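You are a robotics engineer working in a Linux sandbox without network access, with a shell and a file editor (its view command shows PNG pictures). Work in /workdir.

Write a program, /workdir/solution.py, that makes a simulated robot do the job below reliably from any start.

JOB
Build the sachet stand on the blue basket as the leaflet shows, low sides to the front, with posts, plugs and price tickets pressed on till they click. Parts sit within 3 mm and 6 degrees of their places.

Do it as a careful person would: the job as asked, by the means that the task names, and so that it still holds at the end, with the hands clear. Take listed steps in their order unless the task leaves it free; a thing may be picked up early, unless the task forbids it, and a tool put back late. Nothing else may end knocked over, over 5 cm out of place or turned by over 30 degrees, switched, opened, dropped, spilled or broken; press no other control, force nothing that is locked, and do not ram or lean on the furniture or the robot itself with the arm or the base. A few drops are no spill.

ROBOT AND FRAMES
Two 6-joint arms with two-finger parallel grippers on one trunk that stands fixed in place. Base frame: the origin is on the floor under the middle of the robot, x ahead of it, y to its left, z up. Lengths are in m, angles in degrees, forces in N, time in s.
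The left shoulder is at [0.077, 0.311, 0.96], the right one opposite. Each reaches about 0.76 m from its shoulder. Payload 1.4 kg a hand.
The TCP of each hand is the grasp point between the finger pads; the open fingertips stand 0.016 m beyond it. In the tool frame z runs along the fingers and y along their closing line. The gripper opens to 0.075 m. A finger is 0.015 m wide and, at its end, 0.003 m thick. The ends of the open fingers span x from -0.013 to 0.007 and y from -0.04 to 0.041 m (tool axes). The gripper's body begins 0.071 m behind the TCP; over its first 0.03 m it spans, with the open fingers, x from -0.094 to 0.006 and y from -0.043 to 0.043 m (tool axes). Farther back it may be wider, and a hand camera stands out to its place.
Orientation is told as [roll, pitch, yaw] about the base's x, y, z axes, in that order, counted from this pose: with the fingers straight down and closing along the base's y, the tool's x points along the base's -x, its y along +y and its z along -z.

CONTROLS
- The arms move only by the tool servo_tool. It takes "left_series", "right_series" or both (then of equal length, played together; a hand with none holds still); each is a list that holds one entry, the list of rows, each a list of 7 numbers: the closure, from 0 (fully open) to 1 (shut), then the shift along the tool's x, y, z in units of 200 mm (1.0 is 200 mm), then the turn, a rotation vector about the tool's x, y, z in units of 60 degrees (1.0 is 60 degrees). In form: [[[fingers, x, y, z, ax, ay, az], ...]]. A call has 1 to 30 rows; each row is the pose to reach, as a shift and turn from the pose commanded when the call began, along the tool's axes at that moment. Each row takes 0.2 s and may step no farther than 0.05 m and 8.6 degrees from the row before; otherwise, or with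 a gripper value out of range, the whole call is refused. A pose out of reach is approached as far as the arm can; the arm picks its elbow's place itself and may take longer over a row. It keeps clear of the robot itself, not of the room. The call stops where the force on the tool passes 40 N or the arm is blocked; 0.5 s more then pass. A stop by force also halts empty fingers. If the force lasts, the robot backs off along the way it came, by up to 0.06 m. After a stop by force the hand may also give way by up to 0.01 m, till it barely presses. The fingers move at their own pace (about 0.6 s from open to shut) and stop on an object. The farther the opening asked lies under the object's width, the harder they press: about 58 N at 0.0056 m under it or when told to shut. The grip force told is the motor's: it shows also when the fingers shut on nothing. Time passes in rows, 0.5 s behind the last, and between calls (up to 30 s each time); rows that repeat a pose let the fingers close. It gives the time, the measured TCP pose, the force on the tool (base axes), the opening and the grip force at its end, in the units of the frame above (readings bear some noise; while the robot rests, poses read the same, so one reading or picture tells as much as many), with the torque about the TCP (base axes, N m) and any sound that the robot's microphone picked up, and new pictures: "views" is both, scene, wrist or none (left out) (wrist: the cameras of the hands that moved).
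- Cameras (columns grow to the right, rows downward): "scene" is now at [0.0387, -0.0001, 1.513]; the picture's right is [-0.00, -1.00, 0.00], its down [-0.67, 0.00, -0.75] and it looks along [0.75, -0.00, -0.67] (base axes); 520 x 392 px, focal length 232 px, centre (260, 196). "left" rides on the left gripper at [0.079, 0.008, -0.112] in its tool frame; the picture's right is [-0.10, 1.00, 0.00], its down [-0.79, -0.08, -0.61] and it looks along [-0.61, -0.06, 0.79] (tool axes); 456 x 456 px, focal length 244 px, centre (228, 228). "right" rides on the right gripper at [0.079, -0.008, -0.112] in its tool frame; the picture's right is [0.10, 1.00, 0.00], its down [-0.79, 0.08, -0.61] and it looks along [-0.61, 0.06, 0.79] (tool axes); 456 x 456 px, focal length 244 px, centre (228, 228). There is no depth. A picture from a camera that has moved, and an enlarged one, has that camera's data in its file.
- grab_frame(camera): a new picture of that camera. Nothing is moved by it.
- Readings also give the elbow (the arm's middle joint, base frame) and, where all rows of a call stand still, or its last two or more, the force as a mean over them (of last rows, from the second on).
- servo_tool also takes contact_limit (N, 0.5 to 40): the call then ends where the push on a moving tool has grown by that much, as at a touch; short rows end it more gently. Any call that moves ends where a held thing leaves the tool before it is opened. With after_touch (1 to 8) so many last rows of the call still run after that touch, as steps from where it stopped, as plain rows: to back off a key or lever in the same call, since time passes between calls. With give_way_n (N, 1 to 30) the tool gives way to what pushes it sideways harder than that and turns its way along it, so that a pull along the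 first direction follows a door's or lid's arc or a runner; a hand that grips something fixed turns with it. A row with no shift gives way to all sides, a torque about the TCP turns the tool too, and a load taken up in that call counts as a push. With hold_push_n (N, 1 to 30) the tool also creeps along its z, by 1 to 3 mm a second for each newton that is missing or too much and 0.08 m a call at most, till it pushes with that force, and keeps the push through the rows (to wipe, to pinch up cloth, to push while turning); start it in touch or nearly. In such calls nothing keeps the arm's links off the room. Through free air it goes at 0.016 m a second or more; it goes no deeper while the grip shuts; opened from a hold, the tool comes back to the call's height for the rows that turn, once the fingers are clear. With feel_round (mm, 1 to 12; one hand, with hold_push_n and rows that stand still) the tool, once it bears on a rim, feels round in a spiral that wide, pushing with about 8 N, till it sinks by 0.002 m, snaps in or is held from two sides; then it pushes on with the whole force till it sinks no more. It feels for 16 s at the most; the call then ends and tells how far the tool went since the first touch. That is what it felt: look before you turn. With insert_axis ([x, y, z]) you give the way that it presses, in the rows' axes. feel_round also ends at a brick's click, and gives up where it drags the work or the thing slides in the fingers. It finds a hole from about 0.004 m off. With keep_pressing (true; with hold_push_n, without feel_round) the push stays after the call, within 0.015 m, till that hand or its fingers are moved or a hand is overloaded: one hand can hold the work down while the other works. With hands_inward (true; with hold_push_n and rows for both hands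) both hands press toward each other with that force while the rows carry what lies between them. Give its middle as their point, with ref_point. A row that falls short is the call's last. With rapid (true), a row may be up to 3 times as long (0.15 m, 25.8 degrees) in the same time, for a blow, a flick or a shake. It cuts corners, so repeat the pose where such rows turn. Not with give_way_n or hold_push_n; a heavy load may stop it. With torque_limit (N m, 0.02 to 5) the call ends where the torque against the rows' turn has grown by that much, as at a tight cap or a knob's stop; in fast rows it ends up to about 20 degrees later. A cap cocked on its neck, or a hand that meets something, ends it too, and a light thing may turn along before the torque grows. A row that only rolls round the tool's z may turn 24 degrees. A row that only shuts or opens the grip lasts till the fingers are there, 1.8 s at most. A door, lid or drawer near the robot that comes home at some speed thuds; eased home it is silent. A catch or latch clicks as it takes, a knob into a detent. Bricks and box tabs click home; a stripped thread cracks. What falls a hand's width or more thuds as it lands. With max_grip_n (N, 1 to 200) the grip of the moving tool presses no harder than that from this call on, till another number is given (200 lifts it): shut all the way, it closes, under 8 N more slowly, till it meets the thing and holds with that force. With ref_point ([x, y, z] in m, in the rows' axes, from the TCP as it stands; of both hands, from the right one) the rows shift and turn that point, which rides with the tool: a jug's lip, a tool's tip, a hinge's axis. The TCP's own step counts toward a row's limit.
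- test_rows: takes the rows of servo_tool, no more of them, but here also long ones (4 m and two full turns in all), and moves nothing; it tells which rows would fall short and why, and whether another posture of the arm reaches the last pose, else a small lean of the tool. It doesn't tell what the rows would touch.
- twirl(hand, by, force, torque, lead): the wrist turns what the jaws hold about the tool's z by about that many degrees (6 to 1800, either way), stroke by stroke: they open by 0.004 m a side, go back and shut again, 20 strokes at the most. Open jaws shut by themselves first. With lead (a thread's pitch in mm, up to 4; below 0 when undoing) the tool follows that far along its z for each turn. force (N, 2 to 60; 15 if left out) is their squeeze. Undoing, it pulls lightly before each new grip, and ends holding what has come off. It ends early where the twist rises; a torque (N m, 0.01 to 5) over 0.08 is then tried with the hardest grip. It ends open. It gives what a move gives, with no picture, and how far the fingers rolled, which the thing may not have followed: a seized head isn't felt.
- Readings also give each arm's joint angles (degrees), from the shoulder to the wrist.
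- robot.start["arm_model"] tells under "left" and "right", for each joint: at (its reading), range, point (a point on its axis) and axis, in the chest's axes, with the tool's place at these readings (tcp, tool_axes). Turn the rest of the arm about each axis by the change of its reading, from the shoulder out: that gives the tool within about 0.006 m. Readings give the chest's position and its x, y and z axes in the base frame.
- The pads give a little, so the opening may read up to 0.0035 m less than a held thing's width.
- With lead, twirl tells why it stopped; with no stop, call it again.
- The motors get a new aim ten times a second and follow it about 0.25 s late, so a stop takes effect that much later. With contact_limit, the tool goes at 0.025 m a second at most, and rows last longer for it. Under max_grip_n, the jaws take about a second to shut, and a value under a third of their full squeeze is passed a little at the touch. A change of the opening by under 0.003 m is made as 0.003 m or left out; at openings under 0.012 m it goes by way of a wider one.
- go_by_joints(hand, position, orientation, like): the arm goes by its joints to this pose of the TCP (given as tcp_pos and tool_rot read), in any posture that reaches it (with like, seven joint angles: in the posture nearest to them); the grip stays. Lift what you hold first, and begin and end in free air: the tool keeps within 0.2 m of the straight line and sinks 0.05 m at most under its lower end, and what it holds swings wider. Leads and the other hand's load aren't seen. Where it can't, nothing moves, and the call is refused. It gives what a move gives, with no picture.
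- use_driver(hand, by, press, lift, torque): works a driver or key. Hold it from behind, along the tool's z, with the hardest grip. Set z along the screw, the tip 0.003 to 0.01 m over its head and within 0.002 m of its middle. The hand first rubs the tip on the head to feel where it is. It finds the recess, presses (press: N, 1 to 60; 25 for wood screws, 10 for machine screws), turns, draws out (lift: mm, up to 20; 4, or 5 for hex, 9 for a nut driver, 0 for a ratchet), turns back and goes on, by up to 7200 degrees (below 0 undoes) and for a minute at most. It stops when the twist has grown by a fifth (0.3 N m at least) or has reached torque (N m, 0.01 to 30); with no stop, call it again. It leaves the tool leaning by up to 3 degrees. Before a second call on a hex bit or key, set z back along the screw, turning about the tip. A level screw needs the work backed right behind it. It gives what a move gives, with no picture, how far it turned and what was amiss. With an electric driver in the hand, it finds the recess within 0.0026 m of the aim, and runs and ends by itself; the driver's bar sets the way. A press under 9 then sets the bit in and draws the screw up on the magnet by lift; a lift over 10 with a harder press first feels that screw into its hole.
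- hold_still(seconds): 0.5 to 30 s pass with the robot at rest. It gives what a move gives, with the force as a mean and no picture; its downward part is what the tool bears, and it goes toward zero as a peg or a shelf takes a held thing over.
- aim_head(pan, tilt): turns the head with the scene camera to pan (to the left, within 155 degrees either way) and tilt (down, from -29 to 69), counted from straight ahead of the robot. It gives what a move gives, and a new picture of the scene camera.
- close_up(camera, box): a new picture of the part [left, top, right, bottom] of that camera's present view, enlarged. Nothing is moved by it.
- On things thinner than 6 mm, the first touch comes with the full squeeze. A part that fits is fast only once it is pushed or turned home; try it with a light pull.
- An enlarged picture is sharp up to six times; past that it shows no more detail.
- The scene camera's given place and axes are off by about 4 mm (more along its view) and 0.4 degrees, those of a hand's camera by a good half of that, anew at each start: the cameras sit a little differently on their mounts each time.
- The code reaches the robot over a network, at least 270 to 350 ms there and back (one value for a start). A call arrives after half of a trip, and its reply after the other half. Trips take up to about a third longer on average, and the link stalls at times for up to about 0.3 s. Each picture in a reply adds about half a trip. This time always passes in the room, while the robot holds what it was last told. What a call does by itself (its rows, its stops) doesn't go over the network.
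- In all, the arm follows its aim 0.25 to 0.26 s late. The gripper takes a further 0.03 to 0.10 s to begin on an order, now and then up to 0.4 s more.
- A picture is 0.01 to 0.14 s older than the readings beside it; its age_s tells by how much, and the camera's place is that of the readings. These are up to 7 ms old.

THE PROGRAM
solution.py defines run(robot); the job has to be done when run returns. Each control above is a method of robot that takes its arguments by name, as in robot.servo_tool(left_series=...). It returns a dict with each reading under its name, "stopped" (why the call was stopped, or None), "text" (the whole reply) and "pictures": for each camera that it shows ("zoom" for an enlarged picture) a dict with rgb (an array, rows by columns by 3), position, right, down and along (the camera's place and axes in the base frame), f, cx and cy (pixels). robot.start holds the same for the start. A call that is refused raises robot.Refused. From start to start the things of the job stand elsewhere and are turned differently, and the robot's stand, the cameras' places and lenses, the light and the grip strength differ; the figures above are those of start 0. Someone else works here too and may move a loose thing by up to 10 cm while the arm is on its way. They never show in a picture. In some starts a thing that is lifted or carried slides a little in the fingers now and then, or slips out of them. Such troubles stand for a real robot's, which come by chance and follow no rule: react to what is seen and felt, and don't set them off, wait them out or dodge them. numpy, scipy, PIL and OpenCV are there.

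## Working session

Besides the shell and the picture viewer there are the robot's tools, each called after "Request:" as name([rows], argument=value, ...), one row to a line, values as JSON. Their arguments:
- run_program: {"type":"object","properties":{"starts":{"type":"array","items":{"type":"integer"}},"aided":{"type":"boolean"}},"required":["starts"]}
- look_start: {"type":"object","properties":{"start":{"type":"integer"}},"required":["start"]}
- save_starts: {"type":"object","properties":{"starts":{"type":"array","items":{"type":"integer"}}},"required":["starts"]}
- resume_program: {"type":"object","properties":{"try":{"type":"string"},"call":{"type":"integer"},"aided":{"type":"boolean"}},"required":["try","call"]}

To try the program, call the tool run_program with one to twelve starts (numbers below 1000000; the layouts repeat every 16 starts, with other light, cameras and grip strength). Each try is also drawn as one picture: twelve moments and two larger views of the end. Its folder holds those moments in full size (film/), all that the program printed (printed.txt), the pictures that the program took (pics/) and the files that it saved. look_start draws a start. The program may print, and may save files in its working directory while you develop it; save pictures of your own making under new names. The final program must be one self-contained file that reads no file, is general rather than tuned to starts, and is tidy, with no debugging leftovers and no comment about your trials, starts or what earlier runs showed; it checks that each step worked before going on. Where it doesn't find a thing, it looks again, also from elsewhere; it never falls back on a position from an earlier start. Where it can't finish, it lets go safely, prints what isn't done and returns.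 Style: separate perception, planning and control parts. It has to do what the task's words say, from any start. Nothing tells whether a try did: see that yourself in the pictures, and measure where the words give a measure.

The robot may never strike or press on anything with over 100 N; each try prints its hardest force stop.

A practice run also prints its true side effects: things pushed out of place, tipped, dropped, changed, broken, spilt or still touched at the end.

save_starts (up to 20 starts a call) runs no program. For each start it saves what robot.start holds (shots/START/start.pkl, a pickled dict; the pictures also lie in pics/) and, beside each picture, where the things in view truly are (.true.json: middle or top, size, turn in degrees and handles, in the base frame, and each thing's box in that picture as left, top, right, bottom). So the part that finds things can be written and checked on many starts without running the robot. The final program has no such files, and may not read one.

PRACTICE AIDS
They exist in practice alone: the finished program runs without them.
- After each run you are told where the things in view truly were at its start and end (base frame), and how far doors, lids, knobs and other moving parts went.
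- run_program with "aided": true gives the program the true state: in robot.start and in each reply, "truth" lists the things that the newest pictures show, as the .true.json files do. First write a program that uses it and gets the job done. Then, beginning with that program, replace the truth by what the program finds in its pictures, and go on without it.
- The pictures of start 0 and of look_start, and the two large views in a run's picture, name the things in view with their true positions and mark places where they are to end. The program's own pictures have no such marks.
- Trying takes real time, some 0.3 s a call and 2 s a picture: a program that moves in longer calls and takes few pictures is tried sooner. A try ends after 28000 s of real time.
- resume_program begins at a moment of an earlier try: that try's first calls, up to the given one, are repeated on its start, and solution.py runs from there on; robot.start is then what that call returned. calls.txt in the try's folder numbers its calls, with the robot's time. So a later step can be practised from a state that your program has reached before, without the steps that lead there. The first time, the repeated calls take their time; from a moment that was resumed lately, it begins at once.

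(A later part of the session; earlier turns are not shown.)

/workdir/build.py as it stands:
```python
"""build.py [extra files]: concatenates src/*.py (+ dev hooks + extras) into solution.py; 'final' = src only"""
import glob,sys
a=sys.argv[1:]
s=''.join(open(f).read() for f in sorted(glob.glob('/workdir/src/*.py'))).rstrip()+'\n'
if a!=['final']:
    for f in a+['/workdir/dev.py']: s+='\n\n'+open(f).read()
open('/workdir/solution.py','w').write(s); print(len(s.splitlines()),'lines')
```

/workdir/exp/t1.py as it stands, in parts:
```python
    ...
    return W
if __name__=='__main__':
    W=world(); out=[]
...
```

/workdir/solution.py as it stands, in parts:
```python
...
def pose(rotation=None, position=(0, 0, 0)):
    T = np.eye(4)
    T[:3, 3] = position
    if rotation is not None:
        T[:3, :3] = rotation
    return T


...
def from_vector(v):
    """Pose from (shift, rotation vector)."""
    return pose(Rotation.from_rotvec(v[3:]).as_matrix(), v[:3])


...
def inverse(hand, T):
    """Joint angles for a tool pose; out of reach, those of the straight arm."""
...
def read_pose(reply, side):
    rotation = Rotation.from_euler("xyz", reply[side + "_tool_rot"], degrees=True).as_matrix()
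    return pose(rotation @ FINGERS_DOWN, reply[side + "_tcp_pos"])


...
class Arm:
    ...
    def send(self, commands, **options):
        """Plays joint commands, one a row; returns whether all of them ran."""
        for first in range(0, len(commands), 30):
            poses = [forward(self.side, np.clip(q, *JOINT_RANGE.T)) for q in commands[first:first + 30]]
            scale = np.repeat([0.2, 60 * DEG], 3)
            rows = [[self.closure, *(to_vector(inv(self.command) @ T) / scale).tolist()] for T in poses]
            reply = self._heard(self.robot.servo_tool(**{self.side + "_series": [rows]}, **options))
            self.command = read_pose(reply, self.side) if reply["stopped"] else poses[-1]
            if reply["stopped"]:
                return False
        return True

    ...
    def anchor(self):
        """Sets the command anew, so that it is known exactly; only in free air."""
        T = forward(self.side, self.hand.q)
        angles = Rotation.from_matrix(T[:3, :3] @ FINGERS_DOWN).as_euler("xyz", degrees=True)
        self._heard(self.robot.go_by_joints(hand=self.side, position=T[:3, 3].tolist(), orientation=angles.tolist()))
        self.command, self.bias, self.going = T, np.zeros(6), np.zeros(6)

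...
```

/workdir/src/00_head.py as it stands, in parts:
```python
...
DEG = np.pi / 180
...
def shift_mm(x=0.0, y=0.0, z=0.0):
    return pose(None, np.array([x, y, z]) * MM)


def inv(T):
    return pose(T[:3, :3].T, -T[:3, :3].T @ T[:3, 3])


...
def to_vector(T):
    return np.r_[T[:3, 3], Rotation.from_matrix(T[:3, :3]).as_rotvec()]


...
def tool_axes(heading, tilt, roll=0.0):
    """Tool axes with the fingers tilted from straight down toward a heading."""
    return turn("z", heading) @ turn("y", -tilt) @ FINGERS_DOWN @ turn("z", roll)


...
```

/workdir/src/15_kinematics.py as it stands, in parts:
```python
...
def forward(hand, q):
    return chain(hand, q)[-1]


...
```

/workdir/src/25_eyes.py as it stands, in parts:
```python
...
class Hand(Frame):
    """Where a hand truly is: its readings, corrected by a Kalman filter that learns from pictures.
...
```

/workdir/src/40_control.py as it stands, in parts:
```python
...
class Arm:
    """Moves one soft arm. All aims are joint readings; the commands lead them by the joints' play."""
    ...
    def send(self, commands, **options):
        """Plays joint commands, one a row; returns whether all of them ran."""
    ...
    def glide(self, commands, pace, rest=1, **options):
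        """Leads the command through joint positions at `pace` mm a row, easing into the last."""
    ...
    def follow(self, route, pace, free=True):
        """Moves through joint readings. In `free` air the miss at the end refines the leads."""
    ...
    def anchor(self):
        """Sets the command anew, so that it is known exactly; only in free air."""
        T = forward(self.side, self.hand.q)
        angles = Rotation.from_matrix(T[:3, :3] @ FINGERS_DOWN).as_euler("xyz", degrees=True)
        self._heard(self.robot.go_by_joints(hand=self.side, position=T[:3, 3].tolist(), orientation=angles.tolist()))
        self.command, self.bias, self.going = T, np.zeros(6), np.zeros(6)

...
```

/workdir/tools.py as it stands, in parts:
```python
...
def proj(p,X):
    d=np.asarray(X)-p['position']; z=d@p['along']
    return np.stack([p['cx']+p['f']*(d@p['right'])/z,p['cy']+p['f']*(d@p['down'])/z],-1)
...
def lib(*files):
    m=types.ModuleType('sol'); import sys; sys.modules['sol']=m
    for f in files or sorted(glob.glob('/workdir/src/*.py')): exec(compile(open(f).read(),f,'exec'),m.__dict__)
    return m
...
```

```bash
cd /workdir; wc -l src/*; cut -c1-260 runs/007_start0/printed.txt | sed 's/np.float64//g; s/array//g'; for s in 3 5 10; do grep -E "^\[\(|True|False|calls" runs/007_start$s/printed.txt | sed 's/np.float64//g; s/array//g'| cut -c1-400; done
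```

```text
  234 src/00_head.py
  145 src/10_models.py
   53 src/15_kinematics.py
  284 src/20_perception.py
  234 src/25_eyes.py
  106 src/40_control.py
 1056 total
   fit001 c7 p3 0.2s 0.97/214 | blue b 0.97/214 5.2
   fit002 c8 p4 0.2s 0.94/194 | red ba 0.94/194 3.3
   fit003 c9 p5 0.2s 0.95/193 | green  0.95/193 1.8
   fit004 c9 p5 0.1s 0.81/179 | header 0.81/179 3.9
   fit005 c10 p6 0.6s 0.96/435 | post r 0.96/435 4.8
   fit006 c10 p6 0.1s 0.73/164 | ticket 0.73/164 2.1
   fit007 c10 p6 0.2s 0.91/353 | divide 0.91/353 3.5
   fit008 c10 p6 0.1s 0.68/38 | plug r 0.68/38 3.0
   fit009 c10 p6 1.6s 0.90/3351 | scene camera [-2.6 -4.2  1.6][-0.3  0.2 -0.2] | blue b 0.97/488 0.7 | red ba 0.97/405 2.8 | green  0.95/275 0.4 | header 0.79/346 1.6 | post r 0.96/874 1.6 | ticket 0.72/338 0.2 | divide 0.91/587 0.6 | plug r 0.58/38 1.6
[('blue basket', ([ 0.64, -0.04]), (-6.8)), ('red basket', ([0.74, 0.22]), (-27.3)), ('green basket', ([ 0.69, -0.35]), (-1.7)), ('header rack', ([ 0.77, -0.04]), (-0.4)), ('post rack', ([0.52, 0
   fit010 c12 p7 0.1s 0.45/27 | camera [ 0.5 -0.8 -0.7][0. 0. 0.]
   fit011 c12 p7 0.7s 0.85/588 | left [-0.5  5.8  1.4][-0.1  2.2  2.4]
True [0.96 0.95 0.93]
far [1.93 0.61 2.27] [-0.05 -0.31 -0.21] play [0.33 1.1  0.75 0.7  0.65 0.8 ] bias [-0.14 -0.46  0.74 -0.18  0.03  0.39] 13
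   fit012 c14 p8 0.7s 0.87/467 | left [ 1.2  1.3 -1.1][-0.2  0.5  0.2] | blue b 0.89/144 0.1 | red ba 0.96/120 0.8 | green  0.92/49 0.5 | header 0.82/70 0.6 | post r 0.90/26 0.6 | ticket 0.67/50 0.8 | divide 0.89/8 0.5
seen [0.85 2.41 2.34] [-0.25  0.21  0.01] play [0.33 1.1  0.75 0.7  0.65 0.8 ] bias [-0.14 -0.46  0.74 -0.18  0.03  0.39] 14
settled [-0.29 -0.85 -1.06] [-0.12 -0.19 -0.11] play [0.24 1.1  0.3  0.7  0.27 0.4 ] bias [ 0.15 -0.16 -0.58  0.96 -0.07  0.17] 18
down [-0.08  2.13  0.94] [-0.28  0.32  0.08] play [0.24 1.1  0.3  0.7  0.27 0.4 ] bias [ 0.15 -0.16 -0.58  0.96 -0.07  0.17] 19
down [ 0.82 -0.33  1.96] [-0.03  0.12  0.17] play [0.24 1.1  0.3  0.7  0.27 0.4 ] bias [ 0.15 -0.16 -0.58  0.96 -0.07  0.17] 20
relax [0.48 1.56 2.73] [-0.27  0.43  0.08] play [0.24 1.1  0.3  0.7  0.27 0.4 ] bias [ 0.15 -0.16 -0.58  0.96 -0.07  0.17] 21
up [-1.87  1.04 -0.16] [-0.09  0.81  0.14] play [0.24 1.1  0.3  0.7  0.27 0.4 ] bias [ 0.15 -0.24 -0.08 -0.04 -0.    0.06] 22
far [3.75 1.63 4.15] [ 0.37 -0.49 -0.11] play [0.24 1.1  0.3  0.7  0.27 0.4 ] bias [-0.25 -0.3   0.74 -0.26 -0.62 -0.16] 23
   fit013 c24 p9 0.5s 0.93/371 | left [-0.2 -4.3  1.3][ 0.5 -0.4  0.1] | blue b 0.85/22 0.6 | red ba 0.98/165 0.3 | header 0.82/40 0.2 | post r 0.93/144 0.2
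seen [ 4.75 -2.69  3.4 ] [ 0.91 -0.85 -0.03] play [0.24 1.1  0.3  0.7  0.27 0.4 ] bias [-0.25 -0.3   0.74 -0.26 -0.62 -0.16] 24
settled [ 1.6  -0.16  1.19] [-0.08 -0.59  0.22] play [0.24 1.08 0.3  0.7  0.39 0.32] bias [ 0.   -0.18 -0.29  0.68  0.08 -0.21] 28
down [1.21 0.01 0.17] [ 0.25 -0.02 -0.08] play [0.24 1.08 0.3  0.7  0.39 0.32] bias [ 0.   -0.18 -0.29  0.68  0.08 -0.21] 29
down [ 0.22 -2.01  0.04] [ 0.21  0.17 -0.23] play [0.24 1.08 0.3  0.7  0.39 0.32] bias [ 0.   -0.18 -0.29  0.68  0.08 -0.21] 30
relax [-0.39 -1.33  0.46] [ 0.22  0.37 -0.24] play [0.24 1.08 0.3  0.7  0.39 0.32] bias [ 0.   -0.18 -0.29  0.68  0.08 -0.21] 31
up [-2.34  0.05 -1.23] [-0.09  0.8  -0.19] play [0.24 1.08 0.3  0.7  0.39 0.32] bias [ 0.02 -0.21 -0.08 -0.31  0.11  0.06] 32
   fit014 c35 p10 0.2s 0.35/21 | camera [-0.1  0.2  0.3][-0. -0. -0.]
   fit015 c35 p10 0.8s 0.91/543 | right [ 0.6 -2.1 -1.8][-1.1 -0.3 -0.3]
True [0.93 0.89 0.87]
far [1.72 1.25 3.91] [-0.22 -0.48 -0.03] play [0.33 1.1  0.75 0.7  0.65 0.8 ] bias [-0.14 -0.4   0.61  0.04 -0.26 -0.47] 36
   fit016 c37 p11 0.5s 0.85/414 | right [ 1.4 -1.9  3.1][ 0.1  0.5 -0.3] | blue b 0.93/175 0.6 | red ba 0.97/67 0.2 | green  0.90/38 0.7 | header 0.77/85 1.2 | post r 1.00/5 0.2 | ticket 0.60/38 0.6 | divide 1.00/6 0.5
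seen [ 3.22 -0.17  0.65] [-0.12  0.04 -0.36] play [0.33 1.1  0.75 0.7  0.65 0.8 ] bias [-0.14 -0.4   0.61  0.04 -0.26 -0.47] 37
settled [-0.59 -0.5  -1.12] [0.4  0.06 0.24] play [0.21 1.1  0.3  0.7  0.42 0.44] bias [-0.18 -0.3  -0.29  0.53 -0.49 -0.29] 41
down [-0.1 -1.   2. ] [-0.2  -0.06  0.01] play [0.21 1.1  0.3  0.7  0.42 0.44] bias [-0.18 -0.3  -0.29  0.53 -0.49 -0.29] 42
down [-0.08  0.19  1.76] [-0.16 -0.05 -0.06] play [0.21 1.1  0.3  0.7  0.42 0.44] bias [-0.18 -0.3  -0.29  0.53 -0.49 -0.29] 43
relax [-1.   -0.89  1.88] [-0.17  0.25 -0.05] play [0.21 1.1  0.3  0.7  0.42 0.44] bias [-0.18 -0.3  -0.29  0.53 -0.49 -0.29] 44
up [-2.4  -0.67  0.22] [-0.01  0.65  0.03] play [0.21 1.1  0.3  0.7  0.42 0.44] bias [-0.2  -0.18 -0.11 -0.42 -0.46 -0.35] 45
far [ 1.7  -0.2   2.78] [-0.21 -0.91 -0.14] play [0.21 1.1  0.3  0.7  0.42 0.44] bias [-0.12  0.18 -0.55  0.58 -0.26 -0.08] 46
   fit017 c47 p12 0.4s 0.93/387 | right [-0.5  3.9 -0. ][-0.5 -0.1 -0.1] | blue b 0.97/77 0.2 | green  0.98/167 0.6 | header 0.76/67 0.4 | divide 0.96/76 0.4
seen [2.03 3.71 3.2 ] [-0.68 -0.98 -0.25] play [0.21 1.1  0.3  0.7  0.42 0.44] bias [-0.12  0.18 -0.55  0.58 -0.26 -0.08] 47
settled [-0.01 -0.12 -0.99] [-0.32 -0.08  0.06] play [0.13 0.92 0.3  0.7  0.44 0.37] bias [ 0.12 -0.35 -0.3   0.65  0.17 -0.07] 51
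down [-0.59  0.36  1.78] [ 0.06  0.24 -0.14] play [0.13 0.92 0.3  0.7  0.44 0.37] bias [ 0.12 -0.35 -0.3   0.65  0.17 -0.07] 52
down [ 0.41 -0.23  3.18] [-0.09  0.03 -0.01] play [0.13 0.92 0.3  0.7  0.44 0.37] bias [ 0.12 -0.35 -0.3   0.65  0.17 -0.07] 53
relax [-0.39  0.07  3.78] [-0.06  0.13 -0.08] play [0.13 0.92 0.3  0.7  0.44 0.37] bias [ 0.12 -0.35 -0.3   0.65  0.17 -0.07] 54
up [-2.72 -0.2  -0.39] [ 0.05  0.73 -0.13] play [0.13 0.92 0.3  0.7  0.44 0.37] bias [ 0.1  -0.2  -0.19 -0.35  0.16 -0.01] 55
calls 56 pics 12 real 163 s cpu 41                                                                                                                                                                                                                                  
[('blue basket', ([ 0.59, -0.05]), (6.9)), ('red basket', ([0.69, 0.21]), (8.9)), ('green basket', ([ 0.65, -0.35]), (5.7)), ('header rack', ([ 0.76, -0.11]), (6.3)), ('post rack', ([0.48, 0.19]), (23.7)), ('ticket rack', ([ 0.47, -0.08]), (1.5)), ('divider rack', ([ 0.48, -0.25]), (1.1)), ('plug rack', ([ 0.49, -0.39]), (-71.7))] []
True [0.89 0.85 0.81]
True [0.87 0.86 0.84]
calls 56 pics 12 real 165 s cpu 41                                                                                                                                                                                                                                                                                                                                                                              
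[('blue basket', ([ 0.61, -0.05]), (6.6)), ('red basket', ([0.71, 0.26]), (13.9)), ('green basket', ([ 0.68, -0.33]), (10.9)), ('header rack', ([ 0.75, -0.03]), (7.0)), ('post rack', ([0.47, 0.23]), (-6.8)), ('ticket rack', ([ 0.47, -0.08]), (-3.5)), ('divider rack', ([ 0.51, -0.27]), (-5.2)), ('plug rack', ([ 0.46, -0.39]), (-70.0))] []
True [1.03 1.05 1.1 ]
True [1.   1.01 1.03]
calls 57 pics 13 real 158 s cpu 40                                                                                                                                                                                                                                                                                                                                                                              
[('blue basket', ([ 0.61, -0.07]), (1.2)), ('red basket', ([0.67, 0.21]), (-15.5)), ('green basket', ([ 0.64, -0.35]), (-2.2)), ('header rack', ([ 0.78, -0.09]), (29.1)), ('post rack', ([0.49, 0.16]), (-8.7)), ('ticket rack', ([ 0.46, -0.03]), (-2.8)), ('divider rack', ([ 0.46, -0.28]), (-1.9)), ('plug rack', ([ 0.47, -0.4 ]), (-76.3))] []
True [0.96 0.95 0.99]
True [0.96 0.98 0.99]
calls 56 pics 12 real 156 s cpu 40                                                                                                                                                                                                                                                                                                                                                                              
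```

```bash
cd /workdir
cat > exp/jl.py <<'E'
from tools import *
import sys
S=lib(*sorted(glob.glob('src/[012]*.py')))
np.set_printoptions(suppress=True,precision=2,linewidth=200,floatmode='fixed',sign=' ')
def joints(run,h):
    st,L=pickle.load(open(f'runs/{run}/log.pkl','rb')); C=S.read_pose(st,h); out=[]
    for i,(n,kw,r) in enumerate(L):
        if n=='go_by_joints' and kw['hand']==h:
            C=S.pose(S.Rotation.from_euler('xyz',kw['orientation'],degrees=True).as_matrix()@S.FINGERS_DOWN,kw['position']); P=[C]
        elif n=='servo_tool' and h+'_series' in kw:
            P=[C@S.from_vector(np.array(w[1:])*np.repeat([.2,60*S.DEG],3)) for w in kw[h+'_series'][0]]; C=P[-1]
            if r['stopped']: C=S.read_pose(r,h)
        elif n=='hold_still': P=[C]
        else: continue
        out.append((i+1,np.array([S.inverse(h,T) for T in P])/S.DEG,S.inverse(h,S.read_pose(r,h))/S.DEG,r))
    return out
if __name__=='__main__':
    J=joints(sys.argv[1],sys.argv[2]); a,b=map(int,sys.argv[3:5]); q0=None
    for i,c,q,r in J:
        if a<=i<=b:
            if q0 is None: q0=q; print(q0)
            print(i,len(c),'cmd',c[-1]-q0,'q',q-q0,'lead',c[-1]-q,r[sys.argv[2]+'_force'])
E
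./py exp/jl.py 007_start0 left 13 32
```

```text
[-22.99  31.96  89.88  15.74  -1.95  -4.86]
13 8 cmd [-0.47  0.64 -0.01 -0.88 -0.62 -0.41] q [ 0.00  0.00  0.00  0.00  0.00  0.00] lead [-0.47  0.64 -0.01 -0.88 -0.62 -0.41] [-1.2, 1.3, -0.9]
15 7 cmd [-0.71  0.69  2.08 -1.73  0.77 -0.59] q [-0.44  0.07  1.69 -1.61  0.42 -0.34] lead [-0.27  0.63  0.39 -0.13  0.35 -0.26] [0.2, -0.1, 1.2]
16 8 cmd [ 0.15  0.68  1.08 -0.98 -0.53  1.16] q [-0.08 -0.26  0.94 -0.65  0.02  0.90] lead [ 0.23  0.94  0.14 -0.34 -0.56  0.26] [-0.2, -0.2, 1.1]
17 8 cmd [-0.51  0.99  0.72 -1.19  0.44 -0.48] q [-0.27  0.07  0.60 -0.90  0.24 -0.03] lead [-0.24  0.91  0.12 -0.29  0.20 -0.45] [-0.4, -0.7, 1.2]
18 8 cmd [-0.48  0.97  0.71 -1.15 -0.47 -0.63] q [-0.39  0.02  0.98 -1.41 -0.14 -0.40] lead [-0.09  0.94 -0.28  0.26 -0.33 -0.23] [0.8, -0.1, 1.2]
19 5 cmd [ 0.15  1.44  1.05 -1.78  0.29  0.38] q [-0.10  0.45  1.01 -1.35 -0.09 -0.00] lead [ 0.24  0.99  0.04 -0.43  0.37  0.38] [-0.9, -0.8, 1.2]
20 6 cmd [-0.33  2.23  2.20 -3.73  0.29 -0.41] q [-0.26  1.39  1.77 -3.27  0.05 -0.04] lead [-0.07  0.84  0.43 -0.47  0.24 -0.38] [0.0, -0.1, 2.0]
21 3 cmd [-0.11  1.23  1.20 -2.30 -0.02  0.13] q [-0.13  1.30  1.57 -2.66 -0.10 -0.04] lead [ 0.02 -0.07 -0.37  0.36  0.09  0.17] [0.9, -1.0, -0.5]
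22 8 cmd [-0.33 -1.21 -0.29  0.81  0.29 -0.41] q [-0.24  0.14  0.09  0.38  0.02 -0.08] lead [-0.08 -1.34 -0.38  0.43  0.26 -0.34] [0.8, -0.7, -2.2]
23 8 cmd [ 16.42  -4.54  11.14 -13.59  -3.00  -3.00] q [ 16.44  -3.14  10.10 -12.64  -2.12  -2.45] lead [-0.02 -1.40  1.04 -0.96 -0.89 -0.56] [4.5, -1.8, -0.3]
25 6 cmd [ 16.38  -2.56  11.79 -13.11  -3.87  -3.07] q [ 16.41  -3.32  11.41 -13.03  -3.20  -2.70] lead [-0.03  0.76  0.39 -0.08 -0.67 -0.38] [-2.0, 0.3, 0.5]
26 8 cmd [ 16.37  -2.60  11.14 -12.23  -3.12  -2.10] q [ 16.28  -3.34  11.16 -12.24  -3.24  -2.31] lead [ 0.09  0.74 -0.02  0.01  0.12  0.21] [-2.8, 0.1, 0.2]
27 8 cmd [ 16.49  -2.62  10.73 -12.14  -2.87  -2.94] q [ 16.33  -3.46  10.58 -11.45  -3.16  -2.63] lead [ 0.16  0.84  0.15 -0.69  0.29 -0.31] [-1.8, -0.2, 1.1]
28 8 cmd [ 16.56  -2.52  10.90 -12.84  -2.69  -2.18] q [ 16.32  -3.41  10.89 -12.82  -3.17  -2.29] lead [ 0.24  0.89  0.01 -0.02  0.48  0.11] [-0.7, 0.1, 2.1]
29 6 cmd [ 16.64  -1.88  11.37 -13.36  -2.51  -3.04] q [ 16.52  -2.59  11.05 -13.26  -2.64  -2.50] lead [ 0.11  0.71  0.32 -0.11  0.13 -0.54] [-1.3, -0.8, 1.4]
30 6 cmd [ 16.16  -0.86  12.32 -15.33  -3.30  -3.04] q [ 16.24  -1.61  11.98 -14.95  -2.87  -2.86] lead [-0.08  0.76  0.34 -0.38 -0.43 -0.18] [-0.8, 0.0, 2.1]
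31 3 cmd [ 16.24  -1.80  11.68 -14.27  -2.79  -3.07] q [ 16.34  -1.71  11.90 -14.58  -2.78  -2.82] lead [-0.09 -0.09 -0.21  0.31 -0.02 -0.25] [-0.7, 1.1, -0.6]
32 9 cmd [ 16.40  -4.62  10.16 -10.77  -3.30  -2.40] q [ 16.39  -3.33  10.54 -11.16  -3.01  -2.78] lead [ 0.02 -1.29 -0.38  0.39 -0.29  0.38] [2.8, -1.6, -2.3]
```

```bash
cd /workdir && cat > exp/e5.py <<'E'
def run(robot):
    h=Hand('left',robot.start); a=Arm(robot,h)
    a.follow([inverse('left',pose(tool_axes(-10,42),(0.57,0.15,0.87)))],35); a.anchor()
    c=inverse('left',a.command)
    def go(d,n=1,rows=1):
        nonlocal c
        for _ in range(n):
            c0=c; c=c+np.array(d)*DEG; a.send(list(np.linspace(c0,c,rows+1)[1:]))
    s=np.array([1,-1,-1,1,1,1.])
    go(0*s,2); go(.2*s,12); go(0*s,3); robot.hold_still(seconds=5); go(-.2*s,16); go(0*s,2); go(0*s,1,15)
    go(3*s,1,3); go(0*s,2); go(-3*s,1,20); go(0*s,2)
    go([0,-3,0,0,0,0],1,10); go([0,0,0,-3,0,0],1,10); go([3,0,0,0,0,0],1,10); go([0,0,-3,0,0,0],1,10)
E
./py build.py exp/e5.py
```

```text
1117 lines
```

Request:
run_program(starts=[0], aided=true)

```text
start 0: the program ran to its end; ended at 74 s after 49 calls; force stops 0; side effects: none; picture: runs/008_start0/film.png
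truly, at the start (base frame, m): blue basket middle [0.635, -0.045, 0.762], turned -97.0 degrees; red basket middle [0.733, 0.218, 0.762], turned -117.0 degrees; basket divider middle [0.526, -0.256, 0.774], turned -94.0 degrees; green basket middle [0.692, -0.35, 0.762], turned -92.0 degrees; basket divider middle [0.523, -0.296, 0.774], turned -94.0 degrees; header sign middle [0.769, -0.043, 0.781], turned -90.0 degrees; blue price ticket middle [0.491, -0.106, 0.769], turned -96.0 degrees; blue post middle [0.488, 0.304, 0.788], turned -87.0 degrees; blue post middle [0.49, 0.264, 0.788], turned -87.0 degrees; blue post middle [0.492, 0.224, 0.788], turned -87.0 degrees; blue post middle [0.494, 0.184, 0.788], turned -87.0 degrees; red price ticket middle [0.503, 0.01, 0.769], turned -96.0 degrees; red post middle [0.532, 0.306, 0.788], turned -87.0 degrees; red post middle [0.534, 0.266, 0.788], turned -87.0 degrees; red post middle [0.536, 0.226, 0.788], turned -87.0 degrees; red post middle [0.538, 0.186, 0.788], turned -87.0 degrees
truly, at the end (base frame, m): blue basket middle [0.635, -0.045, 0.762], turned -97.0 degrees; red basket middle [0.733, 0.218, 0.762], turned -117.0 degrees; basket divider middle [0.526, -0.256, 0.774], turned -94.0 degrees; green basket middle [0.692, -0.35, 0.762], turned -92.0 degrees; basket divider middle [0.523, -0.296, 0.774], turned -94.0 degrees; header sign middle [0.769, -0.043, 0.781], turned -90.0 degrees; blue price ticket middle [0.491, -0.106, 0.769], turned -96.0 degrees; blue post middle [0.488, 0.304, 0.788], turned -87.0 degrees; blue post middle [0.49, 0.264, 0.788], turned -87.0 degrees; blue post middle [0.492, 0.224, 0.788], turned -87.0 degrees; blue post middle [0.494, 0.184, 0.788], turned -87.0 degrees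; red price ticket middle [0.503, 0.01, 0.769], turned -96.0 degrees; red post middle [0.532, 0.306, 0.788], turned -87.0 degrees; red post middle [0.534, 0.266, 0.788], turned -87.0 degrees; red post middle [0.536, 0.226, 0.788], turned -87.0 degrees; red post middle [0.538, 0.186, 0.788], turned -87.0 degrees
```

```bash
cd /workdir && ./py exp/jl.py 008_start0 left 2 60 | cut -c1-150; cut -c1-200 runs/008_start0/printed.txt
```

```text
[-17.45  34.95  91.14  11.65  -5.06  -5.87]
2 1 cmd [-0.09  0.06  0.00 -0.05 -0.06 -0.07] q [ 0.00  0.00  0.00  0.00  0.00  0.00] lead [-0.09  0.06  0.00 -0.05 -0.06 -0.07] [-0.4, 0.1, -0.8]
3 1 cmd [-0.09  0.06  0.00 -0.05 -0.06 -0.07] q [ 0.00  0.03 -0.02 -0.01  0.00  0.00] lead [-0.09  0.03  0.02 -0.05 -0.06 -0.07] [-0.1, 0.5, -0.6]
4 1 cmd [-0.09  0.06  0.00 -0.05 -0.06 -0.07] q [ 0.00  0.03 -0.02 -0.01  0.00  0.00] lead [-0.09  0.03  0.02 -0.05 -0.06 -0.07] [0.2, 0.1, 0.1]
5 1 cmd [ 0.11 -0.14 -0.20  0.15  0.14  0.13] q [ 0.08  0.04 -0.11  0.18 -0.01 -0.03] lead [ 0.04 -0.18 -0.08 -0.03  0.15  0.16] [-5.5, 1.4, -1.9]
6 1 cmd [ 0.31 -0.34 -0.40  0.35  0.34  0.33] q [ 0.15 -0.04 -0.14  0.28 -0.06  0.03] lead [ 0.16 -0.30 -0.26  0.06  0.40  0.31] [0.9, 0.6, -0.9]
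7 1 cmd [ 0.51 -0.54 -0.60  0.55  0.54  0.53] q [ 0.25  0.01 -0.17  0.35  0.12  0.09] lead [ 0.26 -0.55 -0.43  0.19  0.42  0.44] [-0.4, -0.5, -1.3]
8 1 cmd [ 0.71 -0.74 -0.80  0.75  0.74  0.73] q [ 0.38  0.02 -0.25  0.40  0.38  0.27] lead [ 0.33 -0.76 -0.55  0.35  0.37  0.47] [-0.2, -0.1, -1.1]
9 1 cmd [ 0.91 -0.94 -1.00  0.95  0.94  0.93] q [ 0.61 -0.04 -0.49  0.60  0.39  0.30] lead [ 0.30 -0.90 -0.51  0.35  0.55  0.63] [-1.3, -0.6, -1.9]
10 1 cmd [ 1.11 -1.14 -1.20  1.15  1.14  1.13] q [ 0.75  0.00 -0.93  0.98  0.48  0.40] lead [ 0.36 -1.14 -0.27  0.16  0.66  0.73] [-2.8, 0.1, -2.6]
11 1 cmd [ 1.31 -1.34 -1.40  1.35  1.34  1.33] q [ 0.98 -0.26 -1.23  1.24  0.57  0.67] lead [ 0.33 -1.08 -0.17  0.11  0.77  0.67] [4.5, -2.1, -1.2]
12 1 cmd [ 1.51 -1.54 -1.60  1.55  1.54  1.53] q [ 1.19 -0.39 -1.19  1.20  0.74  0.76] lead [ 0.32 -1.16 -0.41  0.34  0.80  0.77] [1.9, -1.4, -1.6]
13 1 cmd [ 1.71 -1.74 -1.80  1.75  1.74  1.73] q [ 1.48 -0.64 -1.30  1.42  1.33  1.42] lead [ 0.23 -1.11 -0.50  0.33  0.41  0.31] [2.7, -1.8, -1.8]
14 1 cmd [ 1.91 -1.94 -2.00  1.95  1.94  1.93] q [ 1.58 -0.64 -1.19  1.32  1.30  1.50] lead [ 0.33 -1.30 -0.81  0.63  0.64  0.44] [-2.4, -0.1, -2.3]
15 1 cmd [ 2.11 -2.14 -2.20  2.15  2.14  2.13] q [ 1.73 -0.90 -1.59  1.77  1.49  1.62] lead [ 0.38 -1.24 -0.61  0.38  0.65  0.51] [0.5, -1.1, -3.2]
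16 1 cmd [ 2.31 -2.34 -2.40  2.35  2.34  2.33] q [ 1.99 -1.00 -1.69  1.75  1.62  1.90] lead [ 0.33 -1.34 -0.71  0.60  0.72  0.44] [0.1, -1.1, -2.2]
17 1 cmd [ 2.31 -2.34 -2.40  2.35  2.34  2.33] q [ 1.99 -1.00 -1.69  1.75  1.62  1.90] lead [ 0.33 -1.34 -0.71  0.60  0.72  0.44] [0.3, 0.3, -2.7]
18 1 cmd [ 2.31 -2.34 -2.40  2.35  2.34  2.33] q [ 1.99 -1.00 -1.69  1.75  1.62  1.90] lead [ 0.33 -1.34 -0.71  0.60  0.72  0.44] [-0.4, -0.7, -2.8]
19 1 cmd [ 2.31 -2.34 -2.40  2.35  2.34  2.33] q [ 1.99 -1.00 -1.69  1.75  1.62  1.90] lead [ 0.33 -1.34 -0.71  0.60  0.72  0.44] [0.6, -1.1, -2.7]
20 1 cmd [ 2.31 -2.34 -2.40  2.35  2.34  2.33] q [ 1.99 -1.00 -1.69  1.75  1.62  1.90] lead [ 0.33 -1.34 -0.71  0.60  0.72  0.44] [0.2, -0.7, -1.7]
21 1 cmd [ 2.11 -2.14 -2.20  2.15  2.14  2.13] q [ 1.96 -0.99 -1.70  1.76  1.60  1.88] lead [ 0.15 -1.15 -0.49  0.39  0.54  0.26] [3.4, -1.8, -0.3]
22 1 cmd [ 1.91 -1.94 -2.00  1.95  1.94  1.93] q [ 1.89 -1.07 -1.55  1.58  1.55  1.83] lead [ 0.02 -0.88 -0.45  0.36  0.39  0.10] [3.4, -1.0, -1.2]
23 1 cmd [ 1.71 -1.74 -1.80  1.75  1.74  1.73] q [ 1.72 -1.06 -1.47  1.71  1.51  1.77] lead [-0.01 -0.68 -0.32  0.04  0.23 -0.03] [3.3, 0.5, -0.6]
24 1 cmd [ 1.51 -1.54 -1.60  1.55  1.54  1.53] q [ 1.68 -1.04 -1.50  1.72  1.49  1.74] lead [-0.17 -0.50 -0.10 -0.17  0.06 -0.20] [4.9, -1.2, 0.1]
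25 1 cmd [ 1.31 -1.34 -1.40  1.35  1.34  1.33] q [ 1.62 -1.00 -1.61  1.58  1.46  1.64] lead [-0.31 -0.34  0.21 -0.23 -0.12 -0.30] [6.2, -1.4, -0.2]
26 1 cmd [ 1.11 -1.14 -1.20  1.15  1.14  1.13] q [ 1.41 -0.97 -1.45  1.30  1.42  1.71] lead [-0.30 -0.17  0.26 -0.16 -0.27 -0.57] [-1.6, 1.8, -0.6]
27 1 cmd [ 0.91 -0.94 -1.00  0.95  0.94  0.93] q [ 1.22 -0.94 -1.32  1.13  1.38  1.57] lead [-0.31 -0.00  0.32 -0.19 -0.44 -0.63] [2.5, -1.3, 0.4]
28 1 cmd [ 0.71 -0.74 -0.80  0.75  0.74  0.73] q [ 1.05 -0.97 -0.85  1.01  1.29  1.21] lead [-0.34  0.23  0.06 -0.26 -0.55 -0.47] [4.6, -1.6, 0.2]
29 1 cmd [ 0.51 -0.54 -0.60  0.55  0.54  0.53] q [ 0.80 -0.97 -0.67  0.63  1.19  1.03] lead [-0.28  0.42  0.07 -0.08 -0.65 -0.50] [1.9, 0.0, 1.0]
30 1 cmd [ 0.31 -0.34 -0.40  0.35  0.34  0.33] q [ 0.51 -0.88 -0.53  0.52  0.94  0.96] lead [-0.20  0.54  0.13 -0.18 -0.60 -0.63] [-2.3, 1.3, -0.9]
31 1 cmd [ 0.11 -0.14 -0.20  0.15  0.14  0.13] q [ 0.45 -0.96 -0.43  0.40  0.90  0.93] lead [-0.34  0.81  0.23 -0.25 -0.76 -0.79] [0.9, 0.6, 1.0]
32 1 cmd [-0.09  0.06  0.00 -0.05 -0.06 -0.07] q [ 0.29 -0.92  0.13 -0.09  0.80  0.80] lead [-0.38  0.97 -0.13  0.04 -0.85 -0.87] [1.3, 0.5, 1.6]
33 1 cmd [-0.29  0.26  0.20 -0.25 -0.26 -0.27] q [-0.04 -0.73  0.12  0.10  0.16  0.17] lead [-0.25  0.99  0.08 -0.35 -0.42 -0.43] [-0.9, 0.4, 0.5]
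34 1 cmd [-0.49  0.46  0.40 -0.45 -0.46 -0.47] q [-0.23 -0.53  0.14 -0.01  0.01  0.09] lead [-0.26  0.99  0.26 -0.44 -0.47 -0.56] [2.6, -1.2, 1.3]
35 1 cmd [-0.69  0.66  0.60 -0.65 -0.66 -0.67] q [-0.48 -0.36  0.37 -0.30 -0.15 -0.10] lead [-0.21  1.02  0.23 -0.36 -0.51 -0.56] [0.6, 1.5, 2.6]
36 1 cmd [-0.89  0.86  0.80 -0.85 -0.86 -0.87] q [-0.72 -0.06  0.42 -0.31 -0.38 -0.31] lead [-0.17  0.92  0.39 -0.54 -0.48 -0.55] [-2.4, 0.8, 1.4]
37 1 cmd [-0.89  0.86  0.80 -0.85 -0.86 -0.87] q [-0.72 -0.04  0.38 -0.30 -0.38 -0.31] lead [-0.17  0.90  0.42 -0.55 -0.48 -0.55] [-2.0, 0.6, 1.1]
38 1 cmd [-0.89  0.86  0.80 -0.85 -0.86 -0.87] q [-0.72 -0.04  0.38 -0.30 -0.38 -0.31] lead [-0.17  0.90  0.42 -0.55 -0.48 -0.55] [-1.3, 1.3, 1.7]
39 15 cmd [-0.89  0.86  0.80 -0.85 -0.86 -0.87] q [-0.72 -0.04  0.38 -0.30 -0.38 -0.31] lead [-0.17  0.90  0.42 -0.55 -0.48 -0.55] [-1.6, 1.9, 1.1]
40 3 cmd [ 2.11 -2.14 -2.20  2.15  2.14  2.13] q [ 1.77 -0.55 -2.25  2.39  1.20  1.48] lead [ 0.34 -1.60  0.05 -0.25  0.94  0.65] [-3.1, -0.4, -2.6]
41 1 cmd [ 2.11 -2.14 -2.20  2.15  2.14  2.13] q [ 1.78 -0.57 -2.23  2.30  1.20  1.49] lead [ 0.33 -1.58  0.03 -0.15  0.94  0.64] [0.2, -1.1, -2.7]
42 1 cmd [ 2.11 -2.14 -2.20  2.15  2.14  2.13] q [ 1.78 -0.57 -2.23  2.30  1.20  1.49] lead [ 0.33 -1.58  0.03 -0.15  0.94  0.64] [-0.7, -0.5, -2.9]
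43 20 cmd [-0.89  0.86  0.80 -0.85 -0.86 -0.87] q [-0.60 -0.07  0.55 -0.76 -0.20 -0.04] lead [-0.29  0.93  0.25 -0.09 -0.66 -0.82] [-0.8, 0.6, 2.8]
44 1 cmd [-0.89  0.86  0.80 -0.85 -0.86 -0.87] q [-0.59 -0.01  0.54 -0.72 -0.18 -0.05] lead [-0.30  0.87  0.26 -0.14 -0.68 -0.82] [-0.6, 0.5, 2.1]
45 1 cmd [-0.89  0.86  0.80 -0.85 -0.86 -0.87] q [-0.59 -0.01  0.54 -0.72 -0.18 -0.05] lead [-0.30  0.87  0.26 -0.14 -0.68 -0.82] [-0.7, 1.1, 1.2]
46 10 cmd [-0.89 -2.14  0.80 -0.85 -0.86 -0.87] q [-0.63 -1.03  0.48 -0.62 -0.44 -0.64] lead [-0.25 -1.11  0.32 -0.24 -0.42 -0.23] [2.9, 0.0, -1.3]
47 10 cmd [-0.89 -2.14  0.80 -3.85 -0.86 -0.87] q [-0.71 -1.15  0.89 -3.44 -0.50 -0.82] lead [-0.18 -0.99 -0.09 -0.41 -0.36 -0.04] [1.3, 0.4, -0.1]
48 10 cmd [ 2.11 -2.14  0.80 -3.85 -0.86 -0.87] q [ 2.02 -1.21  0.82 -3.80 -0.71 -0.81] lead [ 0.09 -0.93 -0.02 -0.06 -0.15 -0.05] [2.0, -1.2, -1.7]
49 10 cmd [ 2.11 -2.14 -2.20 -3.85 -0.86 -0.87] q [ 2.09 -1.34 -1.73 -3.76 -0.71 -0.83] lead [ 0.02 -0.81 -0.47 -0.09 -0.15 -0.04] [-0.7, 0.1, -1.6]
calls 49 pics 0 real 47 s cpu 1                                                                                                                                                                         
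```

```bash
cd /workdir && cat > exp/t13.py <<'E'
from jl import *
J=joints('008_start0','left')
np.set_printoptions(precision=1)
def jr(r): a=r['left_joint angles']; return np.array([-a[0],a[1],a[3],a[4],90-a[5],-a[6]])
q0=jr(J[1][3]); c0=J[1][1][-1]
for i,c,q,r in J[1:38]:
    T=S.read_pose(r,'left'); C=S.forward('left',c[-1]*S.DEG); F=S.forward('left',jr(r)*S.DEG)
    print(i,'%5.1f'%(c[-1]-c0)[0],(jr(r)-q0)*[1,-1,-1,1,1,1],'fk-read',(F-T)[:3,3]*1e3,S.to_vector(S.inv(T)@F)[3:]/S.DEG,'cmd-read',(C-T)[:3,3]*1e3,S.to_vector(S.inv(T)@C)[3:]/S.DEG)
E
./py exp/t13.py
```

```text
2   0.0 [ 0.0 -0.0 -0.0  0.0  0.0  0.0] fk-read [ 0.3 -0.8  0.4] [ 0.1 -0.0  0.0] cmd-read [-0.1 -0.7 -0.4] [-0.0 -0.0 -0.0]
3   0.0 [ 0.0 -0.0 -0.0  0.0 -0.1  0.0] fk-read [ 0.3 -0.5  0.5] [ 0.0 -0.0  0.0] cmd-read [-0.2 -0.7 -0.3] [-0.0 -0.0 -0.0]
4   0.0 [ 0.0 -0.0 -0.0  0.0 -0.1  0.0] fk-read [ 0.3 -0.5  0.5] [ 0.0 -0.0  0.0] cmd-read [-0.2 -0.7 -0.3] [-0.0 -0.0 -0.0]
5   0.2 [ 0.2 -0.1 -0.0  0.0  0.0  0.0] fk-read [ 0.6  0.3 -0.5] [ 0.0 -0.0 -0.1] cmd-read [ 0.8 -0.2  2.2] [ 0.2 -0.3  0.1]
6   0.4 [ 0.2 -0.0 -0.0  0.2 -0.1  0.1] fk-read [-0.0 -0.1 -0.7] [ 0.0  0.0  0.1] cmd-read [ 1.7  0.1  4.2] [ 0.3 -0.5  0.1]
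7   0.6 [ 0.3 -0.0 -0.0  0.3  0.0  0.1] fk-read [-0.2  0.2 -0.5] [-0.1  0.1 -0.0] cmd-read [ 2.7  0.8  7.2] [ 0.3 -0.7  0.2]
8   0.8 [ 0.4 -0.0  0.1  0.3  0.3  0.3] fk-read [ 0.0 -0.3 -0.2] [ 0.0 -0.0  0.0] cmd-read [ 3.2  1.5  9.5] [ 0.2 -0.9  0.2]
9   1.0 [ 0.7 -0.0  0.4  0.6  0.3  0.4] fk-read [ 0.1  0.4 -0.6] [-0.1  0.1  0.1] cmd-read [  3.0   0.8  10.5] [ 0.4 -1.0  0.3]
10   1.2 [ 0.8 -0.0  0.8  0.9  0.4  0.5] fk-read [ 0.1  0.0 -0.3] [-0.0 -0.0  0.1] cmd-read [  2.8   1.3  11.6] [ 0.5 -1.2  0.4]
11   1.4 [ 1.0  0.3  1.1  1.1  0.5  0.7] fk-read [ 0.3 -0.4  0.2] [ 0.0 -0.1  0.0] cmd-read [  2.2   0.8  10.5] [ 0.6 -1.1  0.3]
12   1.6 [ 1.2  0.4  1.1  1.2  0.7  0.8] fk-read [-0.1 -0.5 -0.1] [ 0.0  0.0  0.0] cmd-read [  2.6   0.6  12.2] [ 0.7 -1.2  0.5]
13   1.8 [ 1.5  0.6  1.2  1.3  1.2  1.5] fk-read [ 0.3 -0.2 -0.3] [-0.0 -0.0  0.1] cmd-read [  2.9   0.4  12.4] [ 0.3 -1.2  0.1]
14   2.0 [ 1.6  0.6  1.2  1.3  1.3  1.5] fk-read [ 0.4 -0.6  0.1] [ 0.1 -0.0 -0.0] cmd-read [  3.7   0.6  15.5] [ 0.5 -1.4  0.1]
15   2.2 [ 1.8  0.9  1.4  1.7  1.4  1.7] fk-read [-0.2  0.3 -0.7] [-0.0  0.1  0.0] cmd-read [  3.5   1.2  14.2] [ 0.5 -1.4  0.2]
16   2.4 [ 2.1  1.1  1.5  1.7  1.6  1.9] fk-read [-0.0  0.5  0.2] [ 0.0 -0.0 -0.1] cmd-read [  3.1   0.5  15.3] [ 0.6 -1.4  0.1]
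17   2.4 [ 2.1  1.1  1.5  1.7  1.6  1.9] fk-read [-0.0  0.5  0.2] [ 0.0 -0.0 -0.1] cmd-read [  3.1   0.5  15.3] [ 0.6 -1.4  0.1]
18   2.4 [ 2.1  1.1  1.5  1.7  1.6  1.9] fk-read [-0.0  0.5  0.2] [ 0.0 -0.0 -0.1] cmd-read [  3.1   0.5  15.3] [ 0.6 -1.4  0.1]
19   2.4 [ 2.1  1.1  1.5  1.7  1.6  1.9] fk-read [-0.0  0.5  0.2] [ 0.0 -0.0 -0.1] cmd-read [  3.1   0.5  15.3] [ 0.6 -1.4  0.1]
20   2.4 [ 2.1  1.1  1.5  1.7  1.6  1.9] fk-read [-0.0  0.5  0.2] [ 0.0 -0.0 -0.1] cmd-read [  3.1   0.5  15.3] [ 0.6 -1.4  0.1]
21   2.2 [ 2.0  1.1  1.5  1.6  1.6  1.9] fk-read [ 0.1 -0.4  0.4] [ 0.1 -0.1  0.0] cmd-read [ 2.3 -0.6 12.7] [ 0.5 -1.2  0.1]
22   2.0 [ 2.0  1.0  1.5  1.6  1.5  1.9] fk-read [ 0.2  0.5 -0.6] [-0.0  0.1  0.0] cmd-read [ 1.7 -1.4 10.0] [ 0.4 -0.9  0.0]
23   1.8 [ 1.8  1.0  1.5  1.7  1.4  1.8] fk-read [ 0.6  0.3  0.0] [-0.1 -0.0 -0.0] cmd-read [ 2.0 -1.4  8.1] [ 0.3 -0.9 -0.1]
24   1.6 [ 1.7  1.0  1.5  1.7  1.5  1.8] fk-read [ 0.3 -0.6 -0.0] [ 0.1 -0.0  0.1] cmd-read [ 1.2 -2.3  5.5] [ 0.2 -0.8 -0.1]
25   1.4 [ 1.7  1.0  1.5  1.4  1.4  1.7] fk-read [ 0.6  0.1  0.1] [-0.0 -0.1  0.0] cmd-read [-0.5 -2.8  2.3] [ 0.1 -0.4 -0.1]
26   1.2 [ 1.5  1.0  1.4  1.3  1.4  1.7] fk-read [ 0.3  0.1  0.3] [ 0.0 -0.0 -0.1] cmd-read [-1.1 -2.2  0.3] [-0.1 -0.1 -0.4]
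27   1.0 [ 1.3  1.0  1.2  1.1  1.4  1.6] fk-read [ 0.1  0.0  0.3] [ 0.1 -0.0 -0.0] cmd-read [-1.4 -1.8 -1.5] [-0.2  0.1 -0.4]
28   0.8 [ 1.1  1.0  0.7  0.9  1.2  1.3] fk-read [ 0.1  0.0 -0.1] [-0.0 -0.0  0.1] cmd-read [-0.2 -2.0 -1.7] [-0.3 -0.0 -0.2]
29   0.6 [ 0.9  0.9  0.6  0.6  1.2  1.1] fk-read [ 0.2  0.3 -0.6] [ 0.0  0.1  0.0] cmd-read [-0.9 -0.9 -4.0] [-0.5  0.4 -0.3]
30   0.4 [ 0.6  0.9  0.4  0.5  0.8  1.0] fk-read [ 0.1  0.6 -0.2] [-0.1  0.0 -0.0] cmd-read [-0.9 -0.3 -5.2] [-0.5  0.4 -0.4]
31   0.2 [ 0.5  0.9  0.4  0.4  0.8  0.9] fk-read [ 0.2 -0.1 -0.3] [-0.0  0.0 -0.0] cmd-read [-1.8 -1.1 -8.1] [-0.6  0.7 -0.5]
32   0.0 [ 0.3  0.9 -0.2 -0.1  0.7  0.8] fk-read [ 0.0 -0.4 -0.2] [-0.0  0.0  0.0] cmd-read [-1.3 -1.4 -7.9] [-0.7  0.8 -0.5]
33  -0.2 [ 0.0  0.7 -0.2  0.1  0.1  0.2] fk-read [-0.0 -0.1 -0.5] [ 0.0  0.1  0.0] cmd-read [-1.0 -1.2 -8.6] [-0.3  0.7 -0.2]
34  -0.4 [-0.2  0.5 -0.2  0.0 -0.1  0.1] fk-read [ 0.0 -0.2 -0.3] [-0.0  0.1  0.0] cmd-read [-1.7 -1.1 -9.4] [-0.4  0.8 -0.3]
35  -0.6 [-0.4  0.4 -0.5 -0.4 -0.2 -0.1] fk-read [ 0.3  0.1  0.1] [ 0.0 -0.1 -0.0] cmd-read [-1.7 -0.4 -9.7] [-0.5  0.8 -0.3]
36  -0.8 [-0.6 -0.0 -0.5 -0.4 -0.4 -0.3] fk-read [ 0.4  0.4 -0.5] [-0.0  0.0 -0.1] cmd-read [-1.7 -0.1 -9.4] [-0.4  0.7 -0.4]
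37  -0.8 [-0.6 -0.0 -0.5 -0.4 -0.4 -0.3] fk-read [ 0.3  0.4 -0.5] [-0.0  0.0 -0.1] cmd-read [-1.8 -0.1 -9.4] [-0.4  0.7 -0.4]
38  -0.8 [-0.6 -0.0 -0.5 -0.4 -0.4 -0.3] fk-read [ 0.3  0.4 -0.5] [-0.0  0.0 -0.1] cmd-read [-1.8 -0.1 -9.4] [-0.4  0.7 -0.4]
```

```bash
cd /workdir && cat > exp/e5.py <<'E'
def run(robot):
    h=Hand('left',robot.start); a=Arm(robot,h)
    mode=0 if robot.start['left_tcp_pos'][2]>1.0 else 1
    D=np.array([.32,-1.15,.5,-.5,.7,.7])*DEG
    rng=np.random.default_rng(1)
    def go(T,prof,n0,tag):
        g=inverse('left',T); c0=inverse('left',a.command); n=len(prof)
        cs=[c0+(g+a.bias-c0)*min(1,(k+1)/n0)+D*p*(-1)**k for k,p in enumerate(prof)]+[g+a.bias]
        a.send(cs); m=to_vector(inv(T)@h.world)
        print(tag,T[:3,:3]@m[:3]*1e3,m[3:]/DEG,'lead',(g+a.bias-h.q)/DEG,a.force)
        return g-h.q
    first=True
    for T,prof in ((pose(tool_axes(-10,42),(0.57,0.15,0.87)),np.linspace(1.4,.6,8)),(pose(tool_axes(-30,56),(0.68,0.04,0.87)),np.linspace(1.4,.6,8)),
              (pose(tool_axes(-10,42),(0.57,0.15,0.87)),np.linspace(2,.6,12)),(pose(tool_axes(-30,56),(0.68,0.04,0.87)),np.linspace(2,.6,12))):
        if mode: prof=np.repeat(prof[::2],2)*np.resize([1,-1,-1,1],len(prof)) if len(prof)>8 else np.linspace(1.3,.7,14)
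        a.glide([inverse('left',shift_mm(0,0,30)@T)],35)
        if first: a.anchor(); first=False
        a.bias+=go(T,prof,2,'far  ')
        a.bias+=.7*go(T,prof,1,'again')
        for k in range(3):
            T=T@from_vector(rng.normal(size=6)*np.repeat([1e-3,.4*DEG],3))
            a.bias+=.5*go(T,prof,1,'small')
        go(shift_mm(0,0,-5)@T,prof,3,'down5'); go(shift_mm(0,0,-16)@T,prof,4,'dow16'); go(T,prof,4,'up   ')
E
./py build.py exp/e5.py
```

```text
1128 lines
```

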